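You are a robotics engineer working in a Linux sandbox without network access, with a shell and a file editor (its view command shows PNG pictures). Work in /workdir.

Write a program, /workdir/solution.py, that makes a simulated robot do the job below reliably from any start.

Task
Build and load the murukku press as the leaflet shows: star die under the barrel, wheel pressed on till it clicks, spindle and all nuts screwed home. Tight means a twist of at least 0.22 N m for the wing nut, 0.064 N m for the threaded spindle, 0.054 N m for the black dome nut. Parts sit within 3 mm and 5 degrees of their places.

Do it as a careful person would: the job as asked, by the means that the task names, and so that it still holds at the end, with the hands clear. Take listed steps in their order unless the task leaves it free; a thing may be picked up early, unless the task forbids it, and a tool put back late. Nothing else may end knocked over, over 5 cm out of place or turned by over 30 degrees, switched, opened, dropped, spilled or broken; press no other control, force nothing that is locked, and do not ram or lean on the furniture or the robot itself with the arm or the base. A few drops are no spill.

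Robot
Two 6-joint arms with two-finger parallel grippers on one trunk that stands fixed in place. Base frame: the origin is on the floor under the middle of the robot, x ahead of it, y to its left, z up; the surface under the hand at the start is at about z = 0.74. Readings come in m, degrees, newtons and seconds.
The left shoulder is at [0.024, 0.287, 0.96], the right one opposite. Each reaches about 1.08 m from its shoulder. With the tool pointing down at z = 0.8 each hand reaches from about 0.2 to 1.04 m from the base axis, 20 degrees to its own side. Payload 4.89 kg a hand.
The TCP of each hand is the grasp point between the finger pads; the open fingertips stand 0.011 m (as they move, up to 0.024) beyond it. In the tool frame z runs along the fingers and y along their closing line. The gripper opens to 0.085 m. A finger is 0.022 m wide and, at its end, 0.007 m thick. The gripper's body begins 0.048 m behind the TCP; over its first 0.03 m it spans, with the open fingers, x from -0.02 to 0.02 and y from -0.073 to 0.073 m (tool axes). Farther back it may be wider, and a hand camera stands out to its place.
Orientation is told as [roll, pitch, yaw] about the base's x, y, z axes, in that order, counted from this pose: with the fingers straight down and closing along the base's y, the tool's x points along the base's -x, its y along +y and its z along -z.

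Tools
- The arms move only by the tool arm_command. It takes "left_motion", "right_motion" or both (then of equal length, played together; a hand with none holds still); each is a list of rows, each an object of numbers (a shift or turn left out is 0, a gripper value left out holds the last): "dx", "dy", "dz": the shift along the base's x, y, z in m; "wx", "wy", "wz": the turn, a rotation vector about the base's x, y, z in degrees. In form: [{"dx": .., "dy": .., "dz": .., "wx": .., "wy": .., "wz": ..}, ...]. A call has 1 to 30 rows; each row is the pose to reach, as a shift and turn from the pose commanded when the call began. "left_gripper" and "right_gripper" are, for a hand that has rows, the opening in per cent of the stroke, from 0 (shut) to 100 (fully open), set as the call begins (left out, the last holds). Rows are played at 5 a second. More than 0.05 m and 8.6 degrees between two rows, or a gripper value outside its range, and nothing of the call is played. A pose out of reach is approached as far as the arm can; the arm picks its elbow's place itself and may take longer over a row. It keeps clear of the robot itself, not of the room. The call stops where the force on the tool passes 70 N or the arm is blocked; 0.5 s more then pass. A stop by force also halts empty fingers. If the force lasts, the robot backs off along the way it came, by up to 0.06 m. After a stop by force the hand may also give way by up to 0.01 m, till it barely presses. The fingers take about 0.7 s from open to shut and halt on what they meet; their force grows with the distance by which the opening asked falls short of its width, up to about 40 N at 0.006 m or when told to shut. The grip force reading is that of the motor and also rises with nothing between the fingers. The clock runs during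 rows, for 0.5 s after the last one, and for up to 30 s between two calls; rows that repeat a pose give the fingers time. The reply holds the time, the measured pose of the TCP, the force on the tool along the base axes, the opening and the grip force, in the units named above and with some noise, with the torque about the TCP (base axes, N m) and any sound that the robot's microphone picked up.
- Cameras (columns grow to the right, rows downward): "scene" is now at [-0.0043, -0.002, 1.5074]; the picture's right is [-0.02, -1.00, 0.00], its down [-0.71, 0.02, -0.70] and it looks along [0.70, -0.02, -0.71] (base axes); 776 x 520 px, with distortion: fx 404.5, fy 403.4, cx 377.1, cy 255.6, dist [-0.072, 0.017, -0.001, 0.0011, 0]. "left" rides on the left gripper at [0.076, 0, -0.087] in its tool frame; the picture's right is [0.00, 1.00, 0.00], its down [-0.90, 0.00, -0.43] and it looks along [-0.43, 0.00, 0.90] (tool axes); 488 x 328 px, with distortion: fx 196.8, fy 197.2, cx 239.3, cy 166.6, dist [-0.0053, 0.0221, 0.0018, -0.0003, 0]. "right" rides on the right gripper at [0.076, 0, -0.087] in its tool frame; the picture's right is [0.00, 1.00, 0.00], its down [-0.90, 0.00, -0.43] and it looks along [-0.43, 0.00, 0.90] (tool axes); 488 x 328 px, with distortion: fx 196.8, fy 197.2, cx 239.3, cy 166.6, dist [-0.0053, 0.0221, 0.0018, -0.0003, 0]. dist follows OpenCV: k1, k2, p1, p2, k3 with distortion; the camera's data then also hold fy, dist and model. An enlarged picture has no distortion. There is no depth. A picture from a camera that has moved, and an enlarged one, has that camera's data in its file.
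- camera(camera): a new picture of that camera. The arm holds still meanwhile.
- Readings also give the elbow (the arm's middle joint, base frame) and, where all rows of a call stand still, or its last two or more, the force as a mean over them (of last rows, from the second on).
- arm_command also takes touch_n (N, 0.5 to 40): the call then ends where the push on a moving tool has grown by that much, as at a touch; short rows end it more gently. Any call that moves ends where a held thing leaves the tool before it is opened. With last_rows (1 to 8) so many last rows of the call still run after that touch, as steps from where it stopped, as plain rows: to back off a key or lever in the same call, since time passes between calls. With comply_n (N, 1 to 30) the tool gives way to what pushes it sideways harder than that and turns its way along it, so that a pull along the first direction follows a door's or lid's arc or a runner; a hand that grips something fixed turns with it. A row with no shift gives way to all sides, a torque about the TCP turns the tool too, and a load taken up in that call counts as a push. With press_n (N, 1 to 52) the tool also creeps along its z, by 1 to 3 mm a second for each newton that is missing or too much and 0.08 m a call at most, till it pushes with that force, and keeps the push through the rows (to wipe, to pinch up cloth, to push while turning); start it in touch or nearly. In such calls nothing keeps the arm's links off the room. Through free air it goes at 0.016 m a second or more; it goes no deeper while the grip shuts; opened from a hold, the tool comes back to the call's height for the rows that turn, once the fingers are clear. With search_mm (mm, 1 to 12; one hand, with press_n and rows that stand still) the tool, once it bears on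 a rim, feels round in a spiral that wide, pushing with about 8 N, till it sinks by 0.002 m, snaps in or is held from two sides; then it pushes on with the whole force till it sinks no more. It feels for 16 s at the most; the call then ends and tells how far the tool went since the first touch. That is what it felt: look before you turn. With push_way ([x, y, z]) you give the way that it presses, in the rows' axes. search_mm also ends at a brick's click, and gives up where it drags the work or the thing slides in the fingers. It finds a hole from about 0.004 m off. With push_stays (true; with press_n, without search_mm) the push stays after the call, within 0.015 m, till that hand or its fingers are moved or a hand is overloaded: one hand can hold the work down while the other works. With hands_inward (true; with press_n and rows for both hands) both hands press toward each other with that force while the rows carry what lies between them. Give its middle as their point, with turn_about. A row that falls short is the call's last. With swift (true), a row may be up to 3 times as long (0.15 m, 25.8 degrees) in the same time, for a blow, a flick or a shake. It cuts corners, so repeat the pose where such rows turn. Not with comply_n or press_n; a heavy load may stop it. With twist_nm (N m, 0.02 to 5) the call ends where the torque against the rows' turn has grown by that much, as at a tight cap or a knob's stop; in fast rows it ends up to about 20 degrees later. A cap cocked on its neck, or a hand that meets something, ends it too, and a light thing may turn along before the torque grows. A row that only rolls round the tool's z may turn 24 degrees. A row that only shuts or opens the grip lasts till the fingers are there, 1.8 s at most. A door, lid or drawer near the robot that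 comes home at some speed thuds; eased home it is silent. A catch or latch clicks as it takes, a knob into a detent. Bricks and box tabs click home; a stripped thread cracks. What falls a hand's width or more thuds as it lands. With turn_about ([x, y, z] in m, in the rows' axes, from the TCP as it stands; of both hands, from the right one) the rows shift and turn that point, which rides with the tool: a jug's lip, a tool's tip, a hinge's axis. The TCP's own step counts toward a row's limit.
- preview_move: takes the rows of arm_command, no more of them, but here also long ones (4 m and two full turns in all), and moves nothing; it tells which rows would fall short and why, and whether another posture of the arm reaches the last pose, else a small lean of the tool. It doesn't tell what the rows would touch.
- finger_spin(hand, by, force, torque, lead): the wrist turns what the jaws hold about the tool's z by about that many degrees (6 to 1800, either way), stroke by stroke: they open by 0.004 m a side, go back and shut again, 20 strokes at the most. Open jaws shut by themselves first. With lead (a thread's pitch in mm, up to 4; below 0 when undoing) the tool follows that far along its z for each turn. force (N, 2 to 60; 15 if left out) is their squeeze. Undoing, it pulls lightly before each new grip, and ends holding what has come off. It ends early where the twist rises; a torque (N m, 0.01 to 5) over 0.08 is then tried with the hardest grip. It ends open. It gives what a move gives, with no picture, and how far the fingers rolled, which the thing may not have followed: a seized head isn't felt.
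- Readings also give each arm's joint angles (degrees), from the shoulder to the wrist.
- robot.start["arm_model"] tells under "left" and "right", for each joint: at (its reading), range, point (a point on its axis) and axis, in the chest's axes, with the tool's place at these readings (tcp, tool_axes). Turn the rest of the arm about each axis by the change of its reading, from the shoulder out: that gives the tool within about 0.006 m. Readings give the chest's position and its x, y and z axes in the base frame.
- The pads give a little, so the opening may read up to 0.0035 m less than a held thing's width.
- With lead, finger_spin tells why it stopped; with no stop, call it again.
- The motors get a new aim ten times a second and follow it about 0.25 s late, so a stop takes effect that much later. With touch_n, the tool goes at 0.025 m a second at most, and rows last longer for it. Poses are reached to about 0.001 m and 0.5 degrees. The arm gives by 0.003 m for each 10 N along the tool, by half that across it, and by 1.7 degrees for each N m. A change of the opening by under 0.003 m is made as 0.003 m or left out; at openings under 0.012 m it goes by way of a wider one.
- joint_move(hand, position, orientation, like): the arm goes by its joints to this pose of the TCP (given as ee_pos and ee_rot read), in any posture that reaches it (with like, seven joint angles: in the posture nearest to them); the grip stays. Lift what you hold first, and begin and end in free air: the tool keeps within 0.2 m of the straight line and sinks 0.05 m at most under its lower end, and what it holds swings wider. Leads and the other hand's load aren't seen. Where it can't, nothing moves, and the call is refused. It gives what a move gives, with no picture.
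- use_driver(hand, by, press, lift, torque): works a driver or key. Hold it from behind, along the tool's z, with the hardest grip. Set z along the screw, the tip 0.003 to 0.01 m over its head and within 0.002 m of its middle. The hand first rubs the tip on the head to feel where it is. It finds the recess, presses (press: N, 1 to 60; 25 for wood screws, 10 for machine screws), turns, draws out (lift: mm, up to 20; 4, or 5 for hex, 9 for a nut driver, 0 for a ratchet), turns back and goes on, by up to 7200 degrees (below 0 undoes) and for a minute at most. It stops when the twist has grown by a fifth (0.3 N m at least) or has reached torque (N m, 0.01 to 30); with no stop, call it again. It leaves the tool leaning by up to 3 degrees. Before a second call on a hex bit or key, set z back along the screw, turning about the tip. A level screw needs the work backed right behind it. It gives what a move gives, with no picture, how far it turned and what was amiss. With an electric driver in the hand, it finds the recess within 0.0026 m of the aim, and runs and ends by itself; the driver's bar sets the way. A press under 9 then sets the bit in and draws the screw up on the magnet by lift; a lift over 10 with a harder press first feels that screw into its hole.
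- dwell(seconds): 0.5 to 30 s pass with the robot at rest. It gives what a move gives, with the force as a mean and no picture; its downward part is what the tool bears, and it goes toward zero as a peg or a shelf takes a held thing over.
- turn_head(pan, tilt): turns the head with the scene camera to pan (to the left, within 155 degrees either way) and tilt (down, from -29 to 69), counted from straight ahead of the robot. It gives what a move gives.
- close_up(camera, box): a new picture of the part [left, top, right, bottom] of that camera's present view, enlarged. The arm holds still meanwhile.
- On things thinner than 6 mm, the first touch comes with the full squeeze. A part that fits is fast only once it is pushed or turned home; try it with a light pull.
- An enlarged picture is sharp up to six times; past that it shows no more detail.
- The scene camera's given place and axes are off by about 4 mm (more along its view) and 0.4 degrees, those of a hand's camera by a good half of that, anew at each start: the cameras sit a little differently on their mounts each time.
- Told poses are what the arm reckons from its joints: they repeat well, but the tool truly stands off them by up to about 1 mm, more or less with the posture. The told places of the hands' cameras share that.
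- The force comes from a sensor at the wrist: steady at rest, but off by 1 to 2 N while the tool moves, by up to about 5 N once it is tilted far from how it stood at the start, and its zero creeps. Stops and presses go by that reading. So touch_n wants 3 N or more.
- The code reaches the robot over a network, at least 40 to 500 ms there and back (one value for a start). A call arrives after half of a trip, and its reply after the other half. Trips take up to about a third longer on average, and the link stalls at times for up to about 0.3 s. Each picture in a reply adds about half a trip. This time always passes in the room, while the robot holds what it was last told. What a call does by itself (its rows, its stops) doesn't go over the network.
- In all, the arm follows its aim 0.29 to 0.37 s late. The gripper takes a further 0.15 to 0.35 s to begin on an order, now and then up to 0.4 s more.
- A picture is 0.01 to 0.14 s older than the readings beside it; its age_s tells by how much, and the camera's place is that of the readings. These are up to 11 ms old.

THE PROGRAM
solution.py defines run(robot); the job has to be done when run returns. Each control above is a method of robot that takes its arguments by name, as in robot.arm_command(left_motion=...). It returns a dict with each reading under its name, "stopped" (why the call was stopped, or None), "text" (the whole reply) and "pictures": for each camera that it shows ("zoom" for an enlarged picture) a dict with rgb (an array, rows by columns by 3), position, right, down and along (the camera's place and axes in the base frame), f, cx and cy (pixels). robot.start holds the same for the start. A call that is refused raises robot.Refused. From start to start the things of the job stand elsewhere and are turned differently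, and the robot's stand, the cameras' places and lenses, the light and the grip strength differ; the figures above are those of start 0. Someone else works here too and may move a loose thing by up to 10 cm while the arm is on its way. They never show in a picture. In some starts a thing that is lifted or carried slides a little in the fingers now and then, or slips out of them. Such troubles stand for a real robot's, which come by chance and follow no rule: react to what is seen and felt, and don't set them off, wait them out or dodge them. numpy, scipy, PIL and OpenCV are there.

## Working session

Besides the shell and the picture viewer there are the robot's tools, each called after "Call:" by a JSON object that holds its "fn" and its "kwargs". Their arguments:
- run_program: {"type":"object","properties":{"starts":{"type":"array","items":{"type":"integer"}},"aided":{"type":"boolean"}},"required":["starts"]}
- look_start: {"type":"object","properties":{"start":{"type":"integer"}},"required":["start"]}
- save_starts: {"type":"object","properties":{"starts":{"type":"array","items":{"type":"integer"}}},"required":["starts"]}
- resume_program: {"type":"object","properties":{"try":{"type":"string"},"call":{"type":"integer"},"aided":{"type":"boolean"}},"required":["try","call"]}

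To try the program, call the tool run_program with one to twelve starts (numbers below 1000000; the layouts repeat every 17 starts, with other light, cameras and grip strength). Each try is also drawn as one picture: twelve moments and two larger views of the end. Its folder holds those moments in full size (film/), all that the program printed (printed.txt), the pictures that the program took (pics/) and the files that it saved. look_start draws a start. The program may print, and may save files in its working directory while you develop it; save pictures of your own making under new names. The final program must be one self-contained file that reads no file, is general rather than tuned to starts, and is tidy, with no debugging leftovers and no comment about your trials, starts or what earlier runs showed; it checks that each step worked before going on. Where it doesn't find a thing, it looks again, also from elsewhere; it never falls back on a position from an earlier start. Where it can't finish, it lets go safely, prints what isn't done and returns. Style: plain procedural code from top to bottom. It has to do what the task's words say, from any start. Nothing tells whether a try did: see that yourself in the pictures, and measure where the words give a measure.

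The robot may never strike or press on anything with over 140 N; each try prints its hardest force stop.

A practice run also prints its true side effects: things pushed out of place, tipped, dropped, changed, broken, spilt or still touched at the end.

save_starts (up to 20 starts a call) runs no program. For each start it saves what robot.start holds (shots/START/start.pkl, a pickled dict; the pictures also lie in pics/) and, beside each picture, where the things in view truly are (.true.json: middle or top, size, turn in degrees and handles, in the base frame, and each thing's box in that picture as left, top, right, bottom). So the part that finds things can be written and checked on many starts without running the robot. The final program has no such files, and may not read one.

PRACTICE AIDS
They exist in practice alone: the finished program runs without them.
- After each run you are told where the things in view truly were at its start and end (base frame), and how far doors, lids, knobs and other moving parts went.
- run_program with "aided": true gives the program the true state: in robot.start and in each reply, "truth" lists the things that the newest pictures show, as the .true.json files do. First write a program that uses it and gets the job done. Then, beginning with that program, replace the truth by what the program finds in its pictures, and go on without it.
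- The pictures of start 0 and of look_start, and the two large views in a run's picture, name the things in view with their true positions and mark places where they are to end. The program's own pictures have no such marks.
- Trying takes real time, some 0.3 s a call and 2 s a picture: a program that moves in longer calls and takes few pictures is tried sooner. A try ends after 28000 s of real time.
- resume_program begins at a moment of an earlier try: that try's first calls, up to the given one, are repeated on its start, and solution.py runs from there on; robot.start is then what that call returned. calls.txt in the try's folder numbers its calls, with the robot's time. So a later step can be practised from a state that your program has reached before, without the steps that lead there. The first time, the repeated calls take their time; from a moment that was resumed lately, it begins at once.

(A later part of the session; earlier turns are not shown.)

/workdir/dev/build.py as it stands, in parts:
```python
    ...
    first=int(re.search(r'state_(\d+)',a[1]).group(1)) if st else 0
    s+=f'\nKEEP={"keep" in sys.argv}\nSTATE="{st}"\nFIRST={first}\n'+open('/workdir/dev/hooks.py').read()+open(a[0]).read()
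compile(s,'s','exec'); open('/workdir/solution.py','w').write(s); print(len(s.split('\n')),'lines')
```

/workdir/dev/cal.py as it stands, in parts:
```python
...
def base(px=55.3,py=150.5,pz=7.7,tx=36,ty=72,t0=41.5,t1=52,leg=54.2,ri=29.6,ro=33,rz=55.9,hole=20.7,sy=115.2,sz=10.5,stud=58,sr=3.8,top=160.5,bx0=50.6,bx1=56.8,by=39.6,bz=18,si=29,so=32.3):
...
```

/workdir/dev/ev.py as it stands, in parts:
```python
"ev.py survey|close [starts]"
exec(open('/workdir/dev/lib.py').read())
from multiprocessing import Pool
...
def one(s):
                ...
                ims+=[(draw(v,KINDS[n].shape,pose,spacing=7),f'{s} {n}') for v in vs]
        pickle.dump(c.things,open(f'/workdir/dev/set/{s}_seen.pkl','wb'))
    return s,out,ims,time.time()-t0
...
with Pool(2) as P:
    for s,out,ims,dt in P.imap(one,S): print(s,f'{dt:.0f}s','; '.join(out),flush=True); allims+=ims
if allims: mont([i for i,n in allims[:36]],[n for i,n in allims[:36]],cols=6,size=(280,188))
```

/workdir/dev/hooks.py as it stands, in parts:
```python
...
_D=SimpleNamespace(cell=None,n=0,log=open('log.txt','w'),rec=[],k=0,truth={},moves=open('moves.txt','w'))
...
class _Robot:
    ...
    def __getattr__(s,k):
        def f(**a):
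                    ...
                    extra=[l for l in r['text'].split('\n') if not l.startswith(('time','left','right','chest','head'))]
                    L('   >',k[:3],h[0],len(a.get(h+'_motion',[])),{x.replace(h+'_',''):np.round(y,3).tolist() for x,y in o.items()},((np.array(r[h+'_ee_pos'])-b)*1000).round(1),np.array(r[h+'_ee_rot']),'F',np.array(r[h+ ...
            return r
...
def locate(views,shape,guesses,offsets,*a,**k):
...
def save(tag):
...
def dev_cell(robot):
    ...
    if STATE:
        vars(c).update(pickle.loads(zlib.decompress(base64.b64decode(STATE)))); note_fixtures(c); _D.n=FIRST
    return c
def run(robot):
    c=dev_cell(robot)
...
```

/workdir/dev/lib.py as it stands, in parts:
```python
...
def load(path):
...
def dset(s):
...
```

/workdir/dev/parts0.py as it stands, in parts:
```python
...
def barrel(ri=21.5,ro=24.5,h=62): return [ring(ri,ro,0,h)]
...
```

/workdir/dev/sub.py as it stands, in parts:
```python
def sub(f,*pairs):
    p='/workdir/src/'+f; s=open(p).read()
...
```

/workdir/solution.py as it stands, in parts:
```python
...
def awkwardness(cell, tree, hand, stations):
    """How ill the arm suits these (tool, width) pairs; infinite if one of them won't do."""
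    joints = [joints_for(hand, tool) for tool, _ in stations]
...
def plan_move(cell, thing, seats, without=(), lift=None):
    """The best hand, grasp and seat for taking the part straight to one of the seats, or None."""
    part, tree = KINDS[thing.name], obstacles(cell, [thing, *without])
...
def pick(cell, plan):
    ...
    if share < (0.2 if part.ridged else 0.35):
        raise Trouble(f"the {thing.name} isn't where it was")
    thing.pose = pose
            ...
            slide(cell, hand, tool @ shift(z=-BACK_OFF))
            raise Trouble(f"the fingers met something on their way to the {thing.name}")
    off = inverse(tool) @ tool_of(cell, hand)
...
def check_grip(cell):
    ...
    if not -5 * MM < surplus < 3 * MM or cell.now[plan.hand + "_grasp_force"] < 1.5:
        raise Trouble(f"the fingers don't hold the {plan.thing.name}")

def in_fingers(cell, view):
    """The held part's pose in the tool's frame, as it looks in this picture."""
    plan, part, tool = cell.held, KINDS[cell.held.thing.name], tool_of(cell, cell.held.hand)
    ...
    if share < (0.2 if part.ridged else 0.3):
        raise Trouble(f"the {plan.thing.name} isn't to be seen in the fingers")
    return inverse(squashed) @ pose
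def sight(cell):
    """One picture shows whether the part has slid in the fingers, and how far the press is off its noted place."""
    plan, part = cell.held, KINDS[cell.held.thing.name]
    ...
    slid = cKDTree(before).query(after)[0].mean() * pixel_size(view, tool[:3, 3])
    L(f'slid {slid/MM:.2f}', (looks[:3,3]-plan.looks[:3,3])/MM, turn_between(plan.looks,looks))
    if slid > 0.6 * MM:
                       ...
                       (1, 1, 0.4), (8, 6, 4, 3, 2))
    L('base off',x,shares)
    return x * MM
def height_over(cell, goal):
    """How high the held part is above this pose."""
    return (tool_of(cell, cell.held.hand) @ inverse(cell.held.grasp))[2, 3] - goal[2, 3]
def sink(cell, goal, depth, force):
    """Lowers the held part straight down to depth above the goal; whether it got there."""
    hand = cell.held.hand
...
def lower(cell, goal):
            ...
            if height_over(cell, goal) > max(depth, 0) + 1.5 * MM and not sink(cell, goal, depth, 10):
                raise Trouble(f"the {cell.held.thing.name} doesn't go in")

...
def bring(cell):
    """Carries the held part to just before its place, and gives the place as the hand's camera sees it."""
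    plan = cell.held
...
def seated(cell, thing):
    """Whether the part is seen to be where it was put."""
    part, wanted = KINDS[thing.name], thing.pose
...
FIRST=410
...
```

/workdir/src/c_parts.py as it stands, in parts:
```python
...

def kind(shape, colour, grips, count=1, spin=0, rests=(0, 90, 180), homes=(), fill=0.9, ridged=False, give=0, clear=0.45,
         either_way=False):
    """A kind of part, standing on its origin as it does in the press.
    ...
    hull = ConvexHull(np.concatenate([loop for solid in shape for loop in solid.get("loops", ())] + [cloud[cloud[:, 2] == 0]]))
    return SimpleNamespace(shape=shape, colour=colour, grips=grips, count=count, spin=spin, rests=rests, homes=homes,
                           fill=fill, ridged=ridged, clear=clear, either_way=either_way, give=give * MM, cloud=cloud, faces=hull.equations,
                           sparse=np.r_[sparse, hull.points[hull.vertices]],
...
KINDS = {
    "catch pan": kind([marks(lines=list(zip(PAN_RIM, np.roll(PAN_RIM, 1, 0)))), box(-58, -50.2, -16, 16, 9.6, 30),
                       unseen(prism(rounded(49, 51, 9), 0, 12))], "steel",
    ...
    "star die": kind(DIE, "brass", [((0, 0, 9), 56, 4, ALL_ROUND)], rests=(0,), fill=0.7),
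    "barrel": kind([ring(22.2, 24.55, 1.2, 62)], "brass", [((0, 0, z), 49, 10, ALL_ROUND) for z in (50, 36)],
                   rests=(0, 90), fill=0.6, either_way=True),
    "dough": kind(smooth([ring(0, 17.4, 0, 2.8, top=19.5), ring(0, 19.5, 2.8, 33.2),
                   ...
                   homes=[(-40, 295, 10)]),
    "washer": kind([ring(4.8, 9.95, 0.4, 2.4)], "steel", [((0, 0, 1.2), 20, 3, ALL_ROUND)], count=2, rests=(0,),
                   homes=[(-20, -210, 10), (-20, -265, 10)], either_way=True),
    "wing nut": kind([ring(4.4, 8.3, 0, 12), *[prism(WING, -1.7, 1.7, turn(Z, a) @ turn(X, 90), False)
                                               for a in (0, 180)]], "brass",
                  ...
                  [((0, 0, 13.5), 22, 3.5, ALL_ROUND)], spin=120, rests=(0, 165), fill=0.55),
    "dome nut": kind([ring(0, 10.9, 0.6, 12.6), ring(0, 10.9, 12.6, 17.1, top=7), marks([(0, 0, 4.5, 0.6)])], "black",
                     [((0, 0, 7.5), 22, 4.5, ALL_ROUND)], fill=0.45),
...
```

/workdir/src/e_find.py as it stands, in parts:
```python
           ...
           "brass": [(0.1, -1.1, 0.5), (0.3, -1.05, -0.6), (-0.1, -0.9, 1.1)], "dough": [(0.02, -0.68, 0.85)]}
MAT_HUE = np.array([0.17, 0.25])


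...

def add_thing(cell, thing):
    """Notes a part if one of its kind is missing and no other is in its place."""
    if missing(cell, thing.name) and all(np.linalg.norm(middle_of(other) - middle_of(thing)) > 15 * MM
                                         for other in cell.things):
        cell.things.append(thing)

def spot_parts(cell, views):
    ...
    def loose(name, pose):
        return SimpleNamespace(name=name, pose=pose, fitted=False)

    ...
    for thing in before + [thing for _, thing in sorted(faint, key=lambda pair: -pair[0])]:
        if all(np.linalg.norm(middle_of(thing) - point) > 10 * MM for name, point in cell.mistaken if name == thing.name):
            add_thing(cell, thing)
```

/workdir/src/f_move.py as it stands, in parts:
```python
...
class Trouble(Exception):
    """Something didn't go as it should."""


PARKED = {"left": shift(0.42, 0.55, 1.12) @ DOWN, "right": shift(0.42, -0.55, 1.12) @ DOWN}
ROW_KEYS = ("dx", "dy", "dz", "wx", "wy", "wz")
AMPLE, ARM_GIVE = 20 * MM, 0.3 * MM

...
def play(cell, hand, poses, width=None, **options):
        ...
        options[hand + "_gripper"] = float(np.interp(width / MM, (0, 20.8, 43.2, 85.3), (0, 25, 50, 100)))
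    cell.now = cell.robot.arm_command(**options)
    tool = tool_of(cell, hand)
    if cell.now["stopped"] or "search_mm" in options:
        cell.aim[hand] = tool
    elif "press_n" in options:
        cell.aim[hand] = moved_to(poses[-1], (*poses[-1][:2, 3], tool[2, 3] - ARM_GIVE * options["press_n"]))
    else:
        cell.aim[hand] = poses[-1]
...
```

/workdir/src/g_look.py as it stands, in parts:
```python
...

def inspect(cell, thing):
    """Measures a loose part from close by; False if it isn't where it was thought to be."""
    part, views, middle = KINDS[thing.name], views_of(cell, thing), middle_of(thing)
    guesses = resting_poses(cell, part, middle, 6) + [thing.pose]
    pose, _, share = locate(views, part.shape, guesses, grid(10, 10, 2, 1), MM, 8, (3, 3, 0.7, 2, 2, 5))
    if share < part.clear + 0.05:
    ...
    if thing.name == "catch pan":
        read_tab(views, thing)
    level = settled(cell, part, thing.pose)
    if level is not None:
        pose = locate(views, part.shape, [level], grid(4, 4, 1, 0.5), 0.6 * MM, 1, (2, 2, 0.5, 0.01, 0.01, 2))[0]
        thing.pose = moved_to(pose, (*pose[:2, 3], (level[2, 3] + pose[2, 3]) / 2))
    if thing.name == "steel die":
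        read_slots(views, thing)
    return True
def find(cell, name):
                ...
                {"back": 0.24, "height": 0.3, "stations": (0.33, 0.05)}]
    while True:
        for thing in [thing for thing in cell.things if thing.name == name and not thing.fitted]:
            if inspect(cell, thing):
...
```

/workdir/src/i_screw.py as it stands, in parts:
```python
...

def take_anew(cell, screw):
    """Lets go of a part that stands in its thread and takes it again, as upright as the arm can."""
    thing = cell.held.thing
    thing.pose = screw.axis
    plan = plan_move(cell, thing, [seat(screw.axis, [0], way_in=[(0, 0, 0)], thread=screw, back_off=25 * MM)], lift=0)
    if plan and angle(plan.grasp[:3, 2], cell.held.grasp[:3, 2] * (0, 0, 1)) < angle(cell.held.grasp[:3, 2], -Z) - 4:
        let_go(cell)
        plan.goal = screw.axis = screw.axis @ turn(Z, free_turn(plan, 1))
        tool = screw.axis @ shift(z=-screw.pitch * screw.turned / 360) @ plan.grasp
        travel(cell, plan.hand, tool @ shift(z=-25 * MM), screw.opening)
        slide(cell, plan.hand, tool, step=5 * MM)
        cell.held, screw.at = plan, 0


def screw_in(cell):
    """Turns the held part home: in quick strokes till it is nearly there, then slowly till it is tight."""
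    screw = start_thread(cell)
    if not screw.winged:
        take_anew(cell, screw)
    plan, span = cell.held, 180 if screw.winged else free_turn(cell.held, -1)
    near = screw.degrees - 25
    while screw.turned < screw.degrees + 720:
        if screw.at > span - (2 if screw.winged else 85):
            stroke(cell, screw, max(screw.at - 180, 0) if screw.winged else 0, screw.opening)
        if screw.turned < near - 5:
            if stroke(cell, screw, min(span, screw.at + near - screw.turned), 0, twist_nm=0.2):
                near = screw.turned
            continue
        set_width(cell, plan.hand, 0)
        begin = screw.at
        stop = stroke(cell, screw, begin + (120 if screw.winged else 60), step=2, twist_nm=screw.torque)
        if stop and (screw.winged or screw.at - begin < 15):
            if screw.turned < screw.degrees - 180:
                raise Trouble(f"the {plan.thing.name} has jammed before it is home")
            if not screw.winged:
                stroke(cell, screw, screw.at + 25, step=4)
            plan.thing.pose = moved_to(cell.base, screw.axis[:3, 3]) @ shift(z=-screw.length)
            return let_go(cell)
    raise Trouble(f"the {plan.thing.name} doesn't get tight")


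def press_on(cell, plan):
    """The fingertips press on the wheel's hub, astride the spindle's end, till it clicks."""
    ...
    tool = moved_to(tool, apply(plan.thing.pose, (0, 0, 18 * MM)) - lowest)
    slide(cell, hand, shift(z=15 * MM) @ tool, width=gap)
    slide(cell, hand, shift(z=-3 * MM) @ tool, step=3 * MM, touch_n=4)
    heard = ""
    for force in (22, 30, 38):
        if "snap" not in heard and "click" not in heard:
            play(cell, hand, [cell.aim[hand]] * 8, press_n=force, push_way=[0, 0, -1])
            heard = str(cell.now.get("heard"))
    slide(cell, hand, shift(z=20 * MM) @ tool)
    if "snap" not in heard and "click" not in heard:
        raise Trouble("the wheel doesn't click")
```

```bash
cd /workdir && cat > src/h_handle.py <<'E'
# ---------------------------------------------------------------- planning grasps

ANY_TILT, SMALL_TILT = range(0, 181, 5), range(0, 31, 5)
BACK_OFF, SHORT_BACK_OFF, RELEASE_GAP = 45 * MM, 22 * MM, 7 * MM


def seat(pose, yaws=ALL_ROUND, entry=0, drop=0, slack=1.5, tilts=SMALL_TILT, grips=None, way_in=None, thread=None,
         back_off=BACK_OFF):
    """A place for a part. It comes by the points of way_in, is guided over the last entry mm and is let go
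    drop mm above the place, or up to slack mm higher; tilts are the allowed angles between the fingers and its axis."""
    return SimpleNamespace(pose=pose, yaws=yaws, entry=entry * MM, drop=drop * MM, slack=slack * MM, tilts=tilts,
                           grips=grips, thread=thread, back_off=back_off,
                           way_in=MM * np.array(way_in or [(0, 0, entry + 35), (0, 0, entry + 7)]))


def grasps(part, place):
    """(cost, tool pose on the part, width, bite), cheapest first."""
    found = []
    for (rank, (point, width, bite, sides)), tilt in itertools.product(enumerate(part.grips[:place.grips]), place.tilts):
        for way, aside, side in itertools.product(SIDES[:1 + (tilt > 0)], (0, 4, -4)[:1 + 2 * (tilt > 0)], sides):
            grasp = shift(*MM * np.array(point)) @ turn(Z, side) @ turn(Y, way * tilt) @ DOWN
            found.append((tilt / 25 + 0.5 * rank + abs(aside) / 20,
                          grasp @ shift(aside * MM, 0, bite * MM - fingertip(width * MM)), width * MM, bite * MM))
    return sorted(found, key=lambda choice: choice[0])


def awkwardness(cell, tree, hand, stations):
    """How ill the arm suits these (tool, width) pairs; infinite if one of them won't do."""
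    joints = [joints_for(hand, tool) for tool, _ in stations]
    if any(q is None for q in joints):
        return np.inf
    room = AMPLE
    for tool, width in stations:
        room = min(room, clearance(cell, tree, hand, tool, width))
        if room < 0:
            return np.inf
    return (0.6 * max(1 - room / (5 * MM), 0) + max(1 - min(q[2] for q in joints) / 25, 0)
            + 0.3 * (joints[0][5] / 170) ** 4 + 0.5 * (angle(stations[0][0][:3, 2], -Z) / 45) ** 2)


def taking(cell, tree, hand, thing, tool, width, opening):
    """The awkwardness of reaching for a part and lifting it."""
    back = BACK_OFF if thing.lift else SHORT_BACK_OFF
    stations = [(tool, width)] + [(tool @ shift(z=-share * back), opening) for share in (0, 0.3, 0.6, 1)]
    return awkwardness(cell, tree, hand, stations + [(shift(z=thing.lift) @ tool, width)])


def leaving(cell, tree, hand, place, tool, width):
    """The awkwardness of bringing a part to its seat, turning it there if it screws, and drawing back."""
    last = shift(z=place.drop - (place.thread.length if place.thread else 0)) @ tool
    stations = [(last, width)] + [(shift(*step) @ tool, width) for step in place.way_in]
    stations += [(last @ shift(z=-back), width + RELEASE_GAP) for back in np.linspace(0, place.back_off, 3)]
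    stations += [(turned_about(shift(*place.way_in[-1]) @ tool, place.pose[:3, 3], place.pose[:3, 2], degrees), width)
                 for degrees in (-65, 65) if place.thread]
    return awkwardness(cell, tree, hand, stations)


def open_goals(cell, thing, seats, without=()):
    """The (seat, pose) pairs to which no loose part bars the way."""
    loose = [apply(other.pose, KINDS[other.name].cloud) for other in cell.things
             if not other.fitted and not any(other is spared for spared in (thing, *without))]
    tree = cKDTree(np.concatenate(loose + [np.zeros((1, 3))]))
    goals = [(place, place.pose @ turn(Z, yaw)) for place in seats for yaw in place.yaws]
    return [(place, goal) for place, goal in goals if all(
        tree.query(apply(goal, KINDS[thing.name].sparse) + step, distance_upper_bound=5 * MM)[0].min() > 4 * MM
        for step in [*between(place.way_in[0], place.way_in[-1] * (1, 1, 0) + place.way_in[0] * Z, 15 * MM),
                     place.way_in[-1]])]


def plan_move(cell, thing, seats, without=()):
    """The best hand, grasp and seat for taking the part straight to one of the seats, or None."""
    part, tree, goals = KINDS[thing.name], obstacles(cell, [thing, *without]), open_goals(cell, thing, seats, without)
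    own, known, best = cKDTree(part.cloud), {}, SimpleNamespace(cost=np.inf)

    def fits(grasp, opening):
        points = np.concatenate([apply(frame, FINGER_POINTS) for frame in finger_frames(opening)] + [BODY_POINTS])
        return all(own.query(apply(grasp @ shift(z=-back * MM), points), distance_upper_bound=2 * MM)[0].min() > 1.6 * MM
                   for back in (0, 12, 24))

    for cost, grasp, width, bite in grasps(part, seats[0]) if goals else ():
        tool = thing.pose @ grasp
        if cost >= best.cost:
            break
        for hand, gap in itertools.product(HANDS if tool[2, 2] < -0.4 else (), (14 * MM, RELEASE_GAP)):
            so_far = cost + 0.4 * (gap == RELEASE_GAP)
            so_far += taking(cell, tree, hand, thing, tool, width, width + gap) if so_far < best.cost else 0
            for place, goal in goals if so_far < best.cost and fits(grasp, width + RELEASE_GAP) else ():
                key = (hand, id(place), width, tuple(np.round(goal @ grasp, 4).flat))
                if key not in known:
                    known[key] = leaving(cell, tree, hand, place, goal @ grasp, width)
                total = so_far + known[key]
                total += 0.1 * np.linalg.norm(turn_between(tool, goal @ grasp)) / 180 if total < best.cost else 0
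                if total < best.cost:
                    best = SimpleNamespace(cost=total, thing=thing, hand=hand, grasp=grasp, width=width, bite=bite,
                                           opening=width + gap, place=place, goal=goal, aloft=False, way_out=[])
    return best if best.cost < np.inf else None


# ---------------------------------------------------------------- picking and placing

def view_of_part(cell, hand, thing, size):
    part = KINDS[thing.name]
    view = photo(cell, hand, around(middle_of(thing), part.radius + size))
    return view | {"blocks": view["blocks"] + scenery(cell, thing)}


def pick(cell, plan):
    """Goes to the part, makes sure that it is still there, grips it and lifts it."""
    thing, hand, part = plan.thing, plan.hand, KINDS[plan.thing.name]
    travel(cell, hand, thing.pose @ plan.grasp @ shift(z=-BACK_OFF), plan.opening)
    views = prepared([view_of_part(cell, hand, thing, 10 * MM)], part, middle_of(thing))
    pose, _, share = locate(views, part.shape, [thing.pose], grid(4, 4, 0, 0.5), 0.5 * MM, 1, (1.5, 1.5, 0.1, 0.1, 0.1, 1))
    if share < part.clear - 0.1:
        raise Trouble(f"the {thing.name} isn't where it was")
    thing.pose = pose
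    tool = pose @ plan.grasp
    slide(cell, hand, tool @ shift(z=-0.7 * BACK_OFF), tool, step=5 * MM, touch_n=5)
    if np.linalg.norm(tool_of(cell, hand)[:3, 3] - tool[:3, 3]) > 2 * MM:
        slide(cell, hand, tool, step=3 * MM, touch_n=5)
    if np.linalg.norm(tool_of(cell, hand)[:3, 3] - tool[:3, 3]) > 2.5 * MM:
        slide(cell, hand, tool @ shift(z=-BACK_OFF))
        raise Trouble(f"the fingers met something on their way to the {thing.name}")
    if plan.bite < 0:
        slide(cell, hand, tool @ shift(z=4 * MM), step=0.7 * MM, touch_n=3)
        slide(cell, hand, tool_of(cell, hand) @ shift(z=-0.8 * MM))
    off = inverse(tool) @ tool_of(cell, hand)
    plan.grasp = plan.grasp @ shift(off[0, 3], 0, off[2, 3]) @ turn(Y, turn_between(np.eye(4), off)[1])
    set_width(cell, hand, plan.width - part.give if part.give else 0)
    cell.held = plan
    check_grip(cell)
    plan.looks = in_fingers(cell, view_of_part(cell, hand, thing, 18 * MM))
    plan.aloft = True
    slide(cell, hand, shift(z=thing.lift) @ tool, step=8 * MM)
    check_grip(cell)


def holds_something(cell):
    return width_of(cell, cell.held.hand) > 1.5 * MM and cell.now[cell.held.hand + "_grasp_force"] > 1.5


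def check_grip(cell):
    plan = cell.held
    surplus = width_of(cell, plan.hand) - plan.width + KINDS[plan.thing.name].give
    if not holds_something(cell) or not -5 * MM < surplus < 3 * MM:
        raise Trouble(f"the fingers don't hold the {plan.thing.name}")


def in_fingers(cell, view):
    """The held part's pose in the tool's frame, as it looks in this picture."""
    plan, part, tool = cell.held, KINDS[cell.held.thing.name], tool_of(cell, cell.held.hand)
    squashed = tool @ np.diag([1, 1 - part.give / plan.width, 1, 1])
    views = prepared([view | {"blocks": view["blocks"][:2]}], part, tool[:3, 3])
    guess, pads = inverse(plan.grasp), plan.grasp @ shift(z=fingertip(plan.width) - 5 * MM)
    pose, _, share = locate(views, part.shape, [squashed @ guess], grid(4, 0, 2, 0.5) @ tool[:3, :3].T, 0.5 * MM, 1,
                            (1.5, 0.5, 0.7, 1, 2, 1), pads)
    if share < part.clear - 0.15:
        raise Trouble(f"the {plan.thing.name} isn't to be seen in the fingers")
    return inverse(squashed) @ pose


def sight(cell):
    """One picture shows whether the part has slid in the fingers, and how far the press is off its noted place."""
    plan, part = cell.held, KINDS[cell.held.thing.name]
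    tool = tool_of(cell, plan.hand)
    plan.thing.pose = tool @ inverse(plan.grasp)
    view = view_of_part(cell, plan.hand, plan.thing, 18 * MM)
    looks = in_fingers(cell, view)
    points = edge_points(part.shape, apply(inverse(tool @ looks), view["eye"][:3, 3]), 2 * MM)[0]
    before, after = (project(view, apply(tool @ pose, points)) for pose in (plan.looks, looks))
    slid = cKDTree(before).query(after)[0].mean() * pixel_size(view, tool[:3, 3])
    L(f'slid {slid/MM:.2f}', (looks[:3,3]-plan.looks[:3,3])/MM, turn_between(plan.looks,looks))
    if slid > 0.6 * MM:
        plan.grasp, plan.looks = plan.grasp @ plan.looks @ inverse(looks), looks
    view["blocks"].append((part.shape, tool @ looks))
    standing = [(BASE, cell.base)] + [(KINDS[thing.name].shape, thing.pose) for thing in cell.things if thing.fitted]
    x, _ = refine(lambda x: [(view | {"eye": shift(*-x * MM) @ view["eye"]}, *item) for item in standing],
                  (1, 1, 0.4), (8, 6, 4, 3, 2))
    L('base off',x)
    return x * MM


def height_over(cell, goal):
    """How high the held part is above this pose."""
    return (tool_of(cell, cell.held.hand) @ inverse(cell.held.grasp))[2, 3] - goal[2, 3]


def sink(cell, goal, depth, force):
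    """Lowers the held part straight down to depth above the goal; whether it got there."""
    hand, enough = cell.held.hand, max(depth, 0) + cell.held.place.slack
    if height_over(cell, goal) > enough:
        slide(cell, hand, shift(z=depth - height_over(cell, goal)) @ cell.aim[hand], step=4 * MM, touch_n=force)
        check_grip(cell)
    return height_over(cell, goal) <= enough


def feel_way_in(cell, goal, depth):
    """The held part has landed on a rim. The hand feels round for the hole; the spindle, which would swing
    in the fingers, is lifted and tried again close by."""
    hand = cell.held.hand
    if cell.held.thing.name != "spindle":
        play(cell, hand, [cell.aim[hand]] * 3, press_n=8, search_mm=5, push_way=[0, 0, -1])
        return sink(cell, goal, depth, 10)
    landed = cell.aim[hand]
    across = turn(Z, heading(landed[:3, 1]))[:3, :3]
    for spot in ((0, 2.2), (0, -2.2), (2, 0), (-2, 0), (0, 4.4), (0, -4.4), (2, 3), (2, -3), (-2, -3), (-2, 3)):
        aside = MM * across @ (*spot, 0)
        slide(cell, hand, shift(z=4 * MM) @ cell.aim[hand], shift(*aside + 3 * MM * Z) @ landed)
        if sink(cell, goal, depth, 4):
            slide(cell, hand, shift(*-aside) @ cell.aim[hand], step=MM)
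            return True
    return False


def lower(cell, goal):
    """Lowers the held part into its place."""
    hand, place = cell.held.hand, cell.held.place
    end = place.drop or -place.slack
    inside = max(place.entry - 5 * MM - place.slack, end)
    slide(cell, hand, shift(z=inside) @ goal @ cell.held.grasp, step=3 * MM, touch_n=4)
    check_grip(cell)
    for depth, force in ((inside, 4), (end, 8)):
        if not (sink(cell, goal, depth, force) or place.entry and feel_way_in(cell, goal, depth)):
            raise Trouble(f"the {cell.held.thing.name} doesn't go in")


def let_go(cell):
    plan = cell.held
    set_width(cell, plan.hand, max(plan.width, width_of(cell, plan.hand)) + RELEASE_GAP)
    cell.held = None
    slide(cell, plan.hand, cell.aim[plan.hand] @ shift(z=-plan.place.back_off))


def bring(cell):
    """Carries the held part to just before its place, and gives the place as the hand's camera sees it."""
    plan = cell.held
    travel(cell, plan.hand, shift(*plan.place.way_in[0]) @ plan.goal @ plan.grasp)
    check_grip(cell)
    goal = shift(*sight(cell)) @ plan.goal
    way_in = [shift(*step) @ goal @ plan.grasp for step in plan.place.way_in]
    plan.way_out = way_in[::-1]
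    if slide(cell, plan.hand, *way_in, step=8 * MM):
        raise Trouble(f"the {plan.thing.name} was stopped on its way in")
    return goal


def note_place(plan):
    """Notes that the part is where the plan takes it."""
    plan.thing.pose, plan.thing.placed = plan.goal, True
    plan.thing.lift = max(LIFT, plan.place.entry + 15 * MM)


def put(cell):
    lower(cell, bring(cell))
    note_place(cell.held)
    let_go(cell)


def seated(cell, thing):
    """Whether the part is seen to be where it was put."""
    part, wanted, views = KINDS[thing.name], thing.pose, views_of(cell, thing)
    guesses = [wanted @ turn(Z, yaw) for yaw in (range(0, part.spin, 5) if thing.name in ("wing nut", "wheel") else [0])]
    pose, _, share = locate(views, part.shape, guesses, grid(4, 4, 4, 0.7), 0.7 * MM, 1, (2, 2, 2, 3, 3, 3))
    L('seated?', thing.name, f'share {share:.2f} colour {colour_share(views, part, pose):.2f}', (pose[:3,3]-wanted[:3,3])/MM, f'{angle(pose[:3, 2], Z):.1f}')
    off = np.abs(pose[:3, 3] - wanted[:3, 3])
    if share > part.clear - 0.1:
        thing.pose = pose
    return share > part.clear - 0.1 and off[:2].max() < 2.5 * MM and off[2] < 3.5 * MM and angle(pose[:3, 2], Z) < 4.5


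E
cat > src/j_job.py <<'E'


# ---------------------------------------------------------------- the job

STEPS = ("catch pan", "steel die", "steel die", "star die", "barrel", "dough", "piston", "sleeve", "sleeve", "bridge",
         "washer", "washer", "wing nut", "wing nut", "spindle", "wheel", "dome nut")


def new_cell(robot):
    cell = SimpleNamespace(robot=robot, now=robot.start, lens={hand: np.eye(4) for hand in HANDS}, base=None,
                           things=[], mistaken=[], held=None, heard="")
    cell.aim = {hand: tool_of(cell, hand) for hand in HANDS}
    return cell


def on_base(cell, x, y, z):
    return cell.base @ shift(x * MM, y * MM, z * MM)


def over(cell, name, z):
    """The place at height z over the middle of a part that is fitted."""
    host = [thing for thing in cell.things if thing.name == name and thing.fitted][-1]
    return moved_to(cell.base, (*middle_of(host)[:2], cell.base[2, 3] + z * MM))


def within_reach(pose, height):
    """The pose, leaned toward the robot by no more than a hand needs to reach this height (mm) on its axis."""
    leaned = (pose @ turn(Y, -lean) for lean in np.arange(0, 2.6, 0.5))
    return next((pose for pose in leaned if any(
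        joints_for(hand, pose @ shift(z=height * MM) @ DOWN) is not None for hand in HANDS)), pose)


def place_for(cell, thing):
    """The part's seat in the press."""
    side = SIDES[sum(other.fitted and other.name == thing.name for other in cell.things) % 2]
    low = [(-25, 0, 12), (0, 0, 9)]
    if thing.name == "catch pan":
        return seat(on_base(cell, -8, 0, PLATE_TOP), [0], slack=3, way_in=[(-90, 0, 17), (0, 0, 16), (0, 0, 6)])
    if thing.name == "steel die":
        return seat(on_base(cell, 0, SIDE_RING_Y if thing.slotted else -SIDE_RING_Y, PLATE_TOP),
                    (0, 180) if thing.slotted else ALL_ROUND, entry=3, drop=1)
    if thing.name == "star die":
        return seat(on_base(cell, 0, 0, DECK_TOP), entry=4, drop=1)
    if thing.name == "barrel":
        return seat(over(cell, "star die", 55), entry=9, slack=2.5)
    if thing.name == "dough":
        return seat(over(cell, "barrel", 55), entry=62, drop=46)
    if thing.name == "piston":
        return seat(over(cell, "barrel", 91), entry=26, drop=3)
    if thing.name == "sleeve":
        return seat(on_base(cell, 0, side * STUD_Y, DECK_TOP), entry=108, drop=2, slack=2.5)
    if thing.name == "bridge":
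        return seat(on_base(cell, 0, 0, 136), (0, 180), entry=24, slack=2.5)
    if thing.name == "washer":
        return seat(on_base(cell, 0, side * STUD_Y, 148), entry=12, drop=4.5)
    if thing.name == "wing nut":
        return seat(within_reach(on_base(cell, 0, side * STUD_Y, 157.5), 44), entry=3, tilts=[0], grips=1, way_in=low,
                    back_off=SHORT_BACK_OFF, thread=thread(1.25, 0.3, 48, winged=True))
    if thing.name == "spindle":
        return seat(on_base(cell, 0, 0, 139), entry=19, slack=3.5, way_in=[(-25, 0, 31), (0, 0, 26)],
                    back_off=SHORT_BACK_OFF, thread=thread(2, 0.085, 36))
    if thing.name == "wheel":
        return seat(over(cell, "spindle", 199.1), entry=24, slack=2.5, way_in=[(-25, 0, 34), (0, 0, 30)],
                    back_off=SHORT_BACK_OFF)
    return seat(over(cell, "spindle", 222), entry=3, way_in=low, back_off=SHORT_BACK_OFF, thread=thread(1, 0.075, 32))


def free_spots(cell, thing):
    """A few clear places on the front of the board, away from the pan's way in."""
    radius, tree = KINDS[thing.name].radius, obstacles(cell, [thing])
    spots = MM * np.array([(x, y, 0) for x in range(-200, -90, 15) for y in range(-390, 391, 15)])
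    if not any(other.fitted for other in cell.things):
        spots = spots[np.abs(spots[:, 1]) > radius + 80 * MM]
    spots = apply(cell.base, spots)
    spots = spots[on_board(cell, spots, radius + 10 * MM)]
    room = tree.query(spots + 10 * MM * Z)[0] - radius
    merit = np.minimum(room, 60 * MM) - 0.05 * np.linalg.norm(spots - thing.pose[:3, 3], axis=1)
    chosen = []
    for i in np.argsort(-merit):
        if room[i] > 15 * MM and all(np.linalg.norm(spots[i] - other) > 0.1 for other in chosen):
            chosen.append(spots[i])
    return chosen[:4]


def upright_seats(cell, thing):
    if thing.name == "spindle":
        return []
    return [seat(moved_to(cell.base, spot), range(0, 360, 30), slack=3, tilts=ANY_TILT) for spot in free_spots(cell, thing)]


def lying_seats(cell, thing):
    """Places at which the part lies on its side, with its top toward the robot."""
    part = KINDS[thing.name]
    return [seat(resting(cell, part, spot, turn(Z, yaw - 90) @ turn(X, part.lying)), range(0, 360, 180 if part.spin else 15),
                 slack=3, tilts=ANY_TILT) for spot in free_spots(cell, thing) for yaw in (0, 40, -40) if part.lying]


def leads_on(cell, thing, place, seats):
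    """Whether the part, set down at this place, could be taken on to one of the seats."""
    twin = SimpleNamespace(**vars(thing) | {"pose": place.pose, "lift": LIFT})
    return plan_move(cell, twin, seats, [thing]) is not None


def plan_set_down(cell, thing, seats):
    """A move to a place from which the part can be taken to the seats, at once or after standing it up there."""
    for places in (upright_seats(cell, thing), lying_seats(cell, thing)):
        while places:
            plan = plan_move(cell, thing, places)
            if plan and (leads_on(cell, thing, plan.place, seats) or plan.goal[2, 2] < 0.9
                         and leads_on(cell, thing, plan.place, upright_seats(cell, thing))):
                return plan
            places = [place for place in places if place is not plan.place] if plan else []
    return None


def plan_clearing(cell, thing, seats):
    """A move that takes a loose part out of this one's way."""
    ends = np.array([middle_of(thing), seats[0].pose[:3, 3] + seats[0].way_in[0]])
    near = sorted((other for other in cell.things if not other.fitted and other is not thing),
                  key=lambda other: np.linalg.norm((ends - middle_of(other))[:, :2], axis=1).min())[:3]
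    for count, other in enumerate(near, 1):
        if plan_move(cell, thing, seats + upright_seats(cell, thing) * (thing.pose[2, 2] < 0.9), near[:count]):
            if not inspect(cell, other):
                cell.things = [known for known in cell.things if known is not other]
                raise Trouble(f"the {other.name} isn't where it was")
            return plan_move(cell, other, upright_seats(cell, other)) or plan_move(cell, other, lying_seats(cell, other))
    return None


def take_up(cell, name):
    """Takes up a part in a grasp that suits its seat. If need be it is first stood up or brought nearer,
    or another is moved out of its way. The spindle's tip is known well enough only when it lies level."""
    for _ in range(6):
        thing = find(cell, name)
        seats = [place_for(cell, thing)]
        plan = plan_move(cell, thing, seats) if thing.level or thing.placed or name != "spindle" else None
        if plan:
            L('plan',plan.hand,f'{plan.cost:.2f}',rel(thing.pose@plan.grasp),'->',rel(plan.goal@plan.grasp))
            pick(cell, plan)
            return plan
        plan = plan_set_down(cell, thing, seats) or plan_clearing(cell, thing, seats)
        if not plan:
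            cell.things = [other for other in cell.things if other is not thing] + [thing]
            break
        L('setdown plan',plan.thing.name,plan.hand,f'{plan.cost:.2f}',rel(plan.thing.pose@plan.grasp),'->',rel(plan.goal@plan.grasp),'part',rel(plan.goal))
        pick(cell, plan)
        put(cell)
    raise Trouble(f"there is no way to take the {name}")


def push_pan_home(cell, hand, pan):
    """The shut fingers push the pan by its tab till it meets the back stop."""
    before, behind = (moved_to(tool_of(cell, hand), on_base(cell, x, 0, 50)[:3, 3]) for x in (-87, -64))
    slide(cell, hand, shift(z=25 * MM) @ before, width=0)
    slide(cell, hand, before)
    for _ in range(2):
        if np.linalg.norm(tool_of(cell, hand)[:3, 3] - behind[:3, 3]) > 6 * MM:
            slide(cell, hand, behind, step=3 * MM, touch_n=4)
    slide(cell, hand, before, shift(z=40 * MM) @ before)
    pan.pose = on_base(cell, 0, 0, PLATE_TOP)


def fit(cell, name):
    """One step of the leaflet."""
    plan = take_up(cell, name)
    if plan.place.thread:
        screw_in(cell)
    else:
        try:
            put(cell)
        except Trouble:
            if holds_something(cell) or not plan.way_out or name in ("catch pan", "wheel"):
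                raise
            # It has slipped out over its seat and may have dropped into it.
            note_place(plan)
            let_go(cell)
    if name == "catch pan":
        push_pan_home(cell, plan.hand, plan.thing)
    if name == "wheel":
        press_on(cell, plan)
    if not seated(cell, plan.thing):
        raise Trouble(f"the {name} isn't seen to sit right")
    plan.thing.fitted = True


def put_aside(cell):
    """Takes the held part out of the press and lowers it onto a clear place till it touches."""
    plan = cell.held
    if plan.way_out:
        tool = tool_of(cell, plan.hand)
        slide(cell, plan.hand, moved_to(tool, (*tool[:2, 3], plan.way_out[0][2, 3])), step=6 * MM)
        slide(cell, plan.hand, *[moved_to(tool, pose[:3, 3]) for pose in plan.way_out])
    tree = obstacles(cell, [plan.thing])
    for places in (upright_seats(cell, plan.thing), lying_seats(cell, plan.thing)):
        choices = [(leaving(cell, tree, plan.hand, place, goal @ plan.grasp, plan.width), place, goal)
                   for place, goal in open_goals(cell, plan.thing, places)]
        cost, place, goal = min(choices, key=lambda choice: choice[0], default=(np.inf, None, None))
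        if cost < np.inf and holds_something(cell):
            plan.place, plan.goal, plan.way_out = place, goal, []
            travel(cell, plan.hand, shift(*place.way_in[0]) @ goal @ plan.grasp)
            for _ in range(2):
                slide(cell, plan.hand, shift(z=-6 * MM) @ goal @ plan.grasp, step=3 * MM, touch_n=4)
            return note_place(plan)


def recover(cell):
    """After trouble: leaves what the hand holds in a safe place and draws back."""
    for _ in range(2):
        try:
            if cell.held and cell.held.aloft and holds_something(cell):
                put_aside(cell)
            break
        except Trouble as trouble:
            L('put_aside failed', trouble)
            continue
    if cell.held:
        let_go(cell)


def persist(cell, step, *details, tries=5):
    """Does a step, and again after trouble."""
    for tries_left in reversed(range(tries)):
        try:
            return step(cell, *details)
        except Trouble as trouble:
            L('TROUBLE', trouble)
            recover(cell)
            if not tries_left or isinstance(trouble, Jam):
                raise


def park(cell):
    for hand in HANDS:
        travel(cell, hand, PARKED[hand])


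def run(robot):
    cell, done = new_cell(robot), 0
    try:
        persist(cell, get_ready, tries=2)
        for name in STEPS:
            persist(cell, fit, name)
            done += 1
        print("The press is built and loaded.")
    except Trouble as trouble:
        print(f"Stopped because {trouble}. Not fitted: {', '.join(STEPS[done:])}.")
    try:
        if cell.base is not None:
            park(cell)
    except Trouble as trouble:
        print(f"The hands aren't parked, because {trouble}.")
E
python3 - <<'E'
exec(open('/workdir/dev/sub.py').read())
sub('c_parts.py','clear=0.45,\n         either_way=False):','clear=0.45,\n         either_way=False):',
 'rests=rests, homes=homes,','rests=rests, homes=homes,\n                           lying=next((tilt for tilt in rests if 80 < tilt < 120), None),',
 '''kind([ring(22.2, 24.55, 1.2, 62)], "brass", [((0, 0, z), 49, 10, ALL_ROUND) for z in (50, 36)],
                   rests=(0, 90), fill=0.6, either_way=True)''','''kind([ring(22.2, 24.55, 1.2, 62), ring(21.45, 23.35, 0, 61.4)], "brass",
                   [((0, 0, z), 49, 10, ALL_ROUND) for z in (50, 36, 20)], rests=(0, 90), fill=0.6)''',
 '[((0, 0, 1.2), 20, 3, ALL_ROUND)], count=2','[((0, 0, 1.2), 20, bite, ALL_ROUND) for bite in (3, -0.7)],\n                   count=2')
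sub('e_find.py','return SimpleNamespace(name=name, pose=pose, fitted=False)','return SimpleNamespace(name=name, pose=pose, fitted=False, placed=False, lift=LIFT)',
'MAT_HUE = np.array([0.17, 0.25])','MAT_HUE = np.array([0.17, 0.25])\nLIFT = 35 * MM',
'''    """Notes a part if one of its kind is missing and no other is in its place."""
    if missing(cell, thing.name) and all(np.linalg.norm(middle_of(other) - middle_of(thing)) > 15 * MM
                                         for other in cell.things):
''','''    """Notes a part if one of its kind is missing, no other is in its place and it wasn't sought there in vain."""
    taken = [middle_of(other) for other in cell.things] + [point for name, point in cell.mistaken if name == thing.name]
    if missing(cell, thing.name) and all(np.linalg.norm(point - middle_of(thing)) > 14 * MM for point in taken):
''','''        if all(np.linalg.norm(middle_of(thing) - point) > 10 * MM for name, point in cell.mistaken if name == thing.name):
            add_thing(cell, thing)''','''        add_thing(cell, thing)''')
sub('g_look.py','def inspect(cell','''def read_chamfers(views, barrel, expected):
    """The barrel's foot is chamfered outside and its mouth inside; expected counts for a little."""
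    part = KINDS[barrel.name]
    fits = [locate(views, part.shape, [pose], grid(2, 2, 2, 0.5), 0.5 * MM, 1, (2, 2, 2, 1, 1, 1))
            for pose in (barrel.pose, flipped(part, barrel.pose))]
    barrel.pose = max(fits, key=lambda fit: fit[1] + 20 * fit[0][:3, 2] @ expected)[0]


def inspect(cell''','''        read_tab(views, thing)
    level = settled(cell, part, thing.pose)
    if level is not None:
''','''        read_tab(views, thing)
    if thing.name == "barrel":
        read_chamfers(views, thing, expected)
    level = settled(cell, part, thing.pose)
    thing.level = level is not None
    if thing.level:
''','''    guesses = resting_poses(cell, part, middle, 6) + [thing.pose]
''','''    guesses, expected = resting_poses(cell, part, middle, 6) + [thing.pose], thing.pose[:3, 2] * thing.placed
''','''    while True:
        for thing in''','''    cell.mistaken = []
    while True:
        for thing in''')
sub('f_move.py','''    """Something didn't go as it should."""
''','''    """Something didn't go as it should."""


class Jam(Trouble):
    """Trouble with a part that stands in its thread and can't be taken out for another try."""
''','''    cell.now = cell.robot.arm_command(**options)
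''','''    try:
        cell.now = cell.robot.arm_command(**options)
    except cell.robot.Refused as refusal:
        cell.aim[hand] = tool_of(cell, hand)
        raise Trouble(f"a move was refused ({refusal})")
    cell.heard += str(cell.now.get("heard") or "")
''')
swap('i_screw.py','def take_anew(','def press_on(','''def take_anew(cell, screw):
    """Lets go of a part that stands in its thread and takes it again, if the arm can do so more upright."""
    thing = cell.held.thing
    plan = plan_move(cell, thing, [seat(screw.axis, [0], way_in=[(0, 0, 0)], thread=screw, back_off=SHORT_BACK_OFF)])
    if plan and angle(plan.grasp[:3, 2], -Z) < angle(cell.held.grasp[:3, 2], -Z) - 4:
        let_go(cell)
        plan.goal = screw.axis = screw.axis @ turn(Z, free_turn(plan, 1))
        tool = screw.axis @ shift(z=-screw.pitch * screw.turned / 360) @ plan.grasp
        travel(cell, plan.hand, tool @ shift(z=-SHORT_BACK_OFF), screw.opening)
        slide(cell, plan.hand, tool, step=5 * MM)
        cell.held, screw.at = plan, 0


def turn_home(cell, screw):
    """Turns the part in quick strokes till it is nearly home, then slowly till it resists. A round part is left
    after the pads have slid on it a little, which they do only at a twist well over the one that is wanted."""
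    plan, span = cell.held, 180 if screw.winged else free_turn(cell.held, -1)
    near = screw.degrees - 25
    while screw.turned < screw.degrees + 720:
        if screw.at > span - (2 if screw.winged else 85):
            stroke(cell, screw, max(screw.at - 180, 0) if screw.winged else 0, screw.opening)
        if screw.turned < near - 5:
            if stroke(cell, screw, min(span, screw.at + near - screw.turned), 0, twist_nm=0.2):
                near = screw.turned
            continue
        set_width(cell, plan.hand, 0)
        begin = screw.at
        stop = stroke(cell, screw, begin + (120 if screw.winged else 60), step=2, twist_nm=screw.torque)
        if stop and (screw.winged or screw.at - begin < 15):
            if screw.turned < screw.degrees - 180:
                raise Trouble(f"the {plan.thing.name} has stuck before it is home")
            if not screw.winged:
                stroke(cell, screw, screw.at + 25, step=4)
            return
    raise Trouble(f"the {plan.thing.name} doesn't get tight")


def screw_in(cell):
    thing, screw = cell.held.thing, start_thread(cell)
    thing.pose, thing.lift, cell.held.aloft = screw.axis, 0, False
    try:
        if not screw.winged:
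            take_anew(cell, screw)
        turn_home(cell, screw)
    except Trouble as trouble:
        raise Jam(trouble)
    thing.pose = moved_to(cell.base, screw.axis[:3, 3]) @ shift(z=-screw.length)
    let_go(cell)


''')
swap('i_screw.py','    heard = ""',None,'''    for force in (22, 30, 38):
        if not clicked(cell):
            play(cell, hand, [cell.aim[hand]] * 8, press_n=force, push_way=[0, 0, -1])
    slide(cell, hand, shift(z=20 * MM) @ tool)
    if not clicked(cell):
        raise Trouble("the wheel doesn't click")
''')
sub('i_screw.py','def press_on(','''def clicked(cell):
    return "snap" in cell.heard or "click" in cell.heard


def press_on(''','''    slide(cell, hand, shift(z=15 * MM) @ tool, width=gap)
''','''    slide(cell, hand, shift(z=15 * MM) @ tool, width=gap)
    cell.heard = ""
''')
s=open('/workdir/dev/build.py').read()
s=s.replace("compile(s,'s'","else: s=re.sub(r'(?m)^ *L\\(.*\\n','',s)\ncompile(s,'s'")
open('/workdir/dev/build.py','w').write(s)
s=open('/workdir/dev/hooks.py').read()
s=s.replace("note_fixtures(c); _D.n=FIRST","note_fixtures(c); _D.n=FIRST\n        for t in c.things: vars(t).update({'placed':False,'lift':LIFT}|vars(t))\n        if c.held: vars(c.held).update({'aloft':True,'way_out':[],'bite':1}|vars(c.held))")
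open('/workdir/dev/hooks.py','w').write(s)
E
cat > dev/x1.py <<'E'
def dev_main(cell):
    plan=cell.held; hand=plan.hand
    plan.place=place_for(cell,plan.thing); plan.goal=moved_to(plan.goal,plan.place.pose[:3,3])
    screw_in(cell); L(seated(cell,plan.thing)); plan.thing.fitted=True; save('nut')
    persist(cell,fit,'spindle'); save('spindle')
    persist(cell,fit,'wheel'); save('wheel')
    plan=persist(cell,take_up,'dome nut'); hand=plan.hand
    plan.goal=plan.goal @ turn(Z, free_turn(plan, 1))
    goal=bring(cell); save('domeover')
    L(sink(cell,goal,-8*MM,5),height_over(cell,goal)); photo(cell,hand,around(goal[:3,3],0.05))
    play(cell, hand, [cell.aim[hand]] * 3, press_n=8, search_mm=5, push_way=[0, 0, -1]); L(height_over(cell,goal))
    h=height_over(cell,goal); goal=tool_of(cell,hand)@inverse(plan.grasp)@shift(z=0.001); plan.goal=moved_to(plan.goal,goal[:3,3]); goal=plan.goal
    screw = SimpleNamespace(**vars(plan.place.thread), axis=goal, at=0, turned=0)
    span=free_turn(plan,-1); L('span',span)
    stroke(cell, screw, min(span, 180), step=8, twist_nm=0.25, press_n=5, push_way=[0, 0, -1]); L(has_taken(cell))
    for i in range(14):
        stroke(cell,screw,0,screw.opening); set_width(cell,hand,0)
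        stop=stroke(cell,screw,min(span,180),step=6,twist_nm=0.08)
        has_taken(cell)
        if stop and screw.at<20: break
        if i%3==0: photo(cell,hand,around(goal[:3,3],0.04))
    stroke(cell,screw,screw.at+25,step=4); stroke(cell,screw,screw.at+90,step=8); stroke(cell,screw,screw.at+20,step=2,twist_nm=0.1)
    plan.thing.pose=shift(z=-0.004)@goal; let_go(cell); L(seated(cell,plan.thing)); plan.thing.fitted=True; save('dome')
E
cat > dev/plan.py <<'E'
"offline planning check: plan.py [starts]"
exec(open('/workdir/dev/lib.py').read())
from multiprocessing import Pool
from unittest import mock
cv2.setNumThreads(1)
def rel(T): return ''
def L(*a): pass
def one(s):
    global find,pick,put,inspect,follow,tool_of
    c,d=dset(s); c.things=pickle.load(open(f'/workdir/dev/set/{s}_seen.pkl','rb')); out=[]; t0=time.time()
    for t in c.things:
        vars(t).update(placed=False,lift=LIFT); t.level=settled(c,KINDS[t.name],t.pose) is not None
        if t.name=='dome nut' and s==9: t.pose=moved_to(c.base,apply(c.base,[0.117,-0.273,-0.012]))
    c.aim=dict(PARKED); c.now={'left_width':STROKE,'right_width':STROKE}
    tool_of=lambda cell,hand: cell.aim[hand]
    def follow(cell,hand,poses,width=None,**k):
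        cell.aim[hand]=poses[-1]
        if width is not None: cell.now[hand+'_width']=width
    def find(cell,name): return next(t for t in cell.things if t.name==name and not t.fitted)
    inspect=lambda *a: True
    def pick(cell,plan):
        tool=plan.thing.pose@plan.grasp; travel(cell,plan.hand,tool@shift(z=-BACK_OFF),plan.opening)
        cell.held=plan; cell.aim[plan.hand]=shift(z=plan.thing.lift)@tool; cell.now[plan.hand+'_width']=plan.width
    def put(cell,final=False):
        plan=cell.held; th=plan.place.thread
        if th: plan.goal=plan.goal@turn(Z,free_turn(plan,1))
        travel(cell,plan.hand,shift(*plan.place.way_in[0])@plan.goal@plan.grasp)
        tilt=lambda T: f'{angle(T[:3,2],-Z):.0f}'
        txt=f"{'' if final else '>'}{plan.thing.name[:5]}:{plan.hand[0]}{plan.cost:.1f}/{tilt(plan.thing.pose@plan.grasp)}-{tilt(plan.goal@plan.grasp)}"
        note_place(plan); plan.thing.level=True
        if th:
            txt+=f' sp{free_turn(plan,-1)}'; plan.thing.lift=0
            if not th.winged:
                p=plan_move(cell,plan.thing,[seat(plan.goal,[0],way_in=[(0,0,0)],thread=th,back_off=SHORT_BACK_OFF)])
                if p: p.goal=p.goal@turn(Z,free_turn(p,1))
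                txt+=f' anew {p.hand[0]}{angle(p.grasp[:3,2],-Z):.0f} sp{free_turn(p,-1)}' if p else ' NOANEW'
            plan.thing.pose=shift(z=-th.length)@plan.goal
        if not final or plan.cost>1.6 or th and (not th.winged or free_turn(plan,-1)<300) or plan.thing.name=='wheel': out.append(txt)
        cell.held=None; cell.aim[plan.hand]=plan.goal@plan.grasp@shift(z=-plan.place.back_off)
    for name in STEPS:
        for k in range(2):
            try:
                t1=time.time(); plan=take_up(c,name); put(c,True); plan.thing.fitted=True
                if name=='catch pan': plan.thing.pose=on_base(c,0,0,PLATE_TOP)
                if time.time()-t1>25: out.append(f'({time.time()-t1:.0f}s)')
                break
            except Trouble as e:
                out.append(f'\n   !!{name}: {e} ({time.time()-t1:.0f}s)'); c.held=None; c.aim=dict(PARKED)
        else:
            t=find(c,name); out.append(str((inverse(c.base)@t.pose)[:3,3]*1000)+f' tilt {angle(t.pose[:3,2],Z):.0f} dir {heading(t.pose[:3,2]):.0f}\n'); t.pose=place_for(c,t).pose; t.fitted=True
    return s,out,time.time()-t0
S=[int(x) for x in sys.argv[1].split(',')] if len(sys.argv)>1 else range(1,17)
with Pool(2) as P:
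    for s,out,dt in P.imap(one,S): print(s,f'{dt:.0f}s',' | '.join(out),flush=True)
E
python3 dev/build.py dev/x1.py runs/018_start3/state_0410_nutover.pkl; (OMP_NUM_THREADS=1 timeout 3000 python3 dev/plan.py > /tmp/plan.txt 2>&1 &) ; sleep 45; cat /tmp/plan.txt
```

```text
1874 lines
multiprocessing.pool.RemoteTraceback: 
"""
Traceback (most recent call last):
  File "/workdir/dev/plan.py", line 43, in one
    t1=time.time(); plan=take_up(c,name); put(c,True); plan.thing.fitted=True
                         ~~~~~~~^^^^^^^^
  File "/workdir/src/j_job.py", line 141, in take_up
    plan = plan_set_down(cell, thing, seats) or plan_clearing(cell, thing, seats)
                                                ~~~~~~~~~~~~~^^^^^^^^^^^^^^^^^^^^
  File "/workdir/src/j_job.py", line 122, in plan_clearing
    if plan_move(cell, thing, seats + upright_seats(cell, thing) * (thing.pose[2, 2] < 0.9), near[:count]):
                                      ~~~~~~~~~~~~~~~~~~~~~~~~~~~^~~~~~~~~~~~~~~~~~~~~~~~~~
TypeError: can't multiply sequence by non-int of type 'numpy.bool'
"""

The above exception was the direct cause of the following exception:

Traceback (most recent call last):
  File "/workdir/dev/plan.py", line 54, in <module>
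    for s,out,dt in P.imap(one,S): print(s,f'{dt:.0f}s',' | '.join(out),flush=True)
                    ~~~~~~^^^^^^^
TypeError: can't multiply sequence by non-int of type 'numpy.bool'
```

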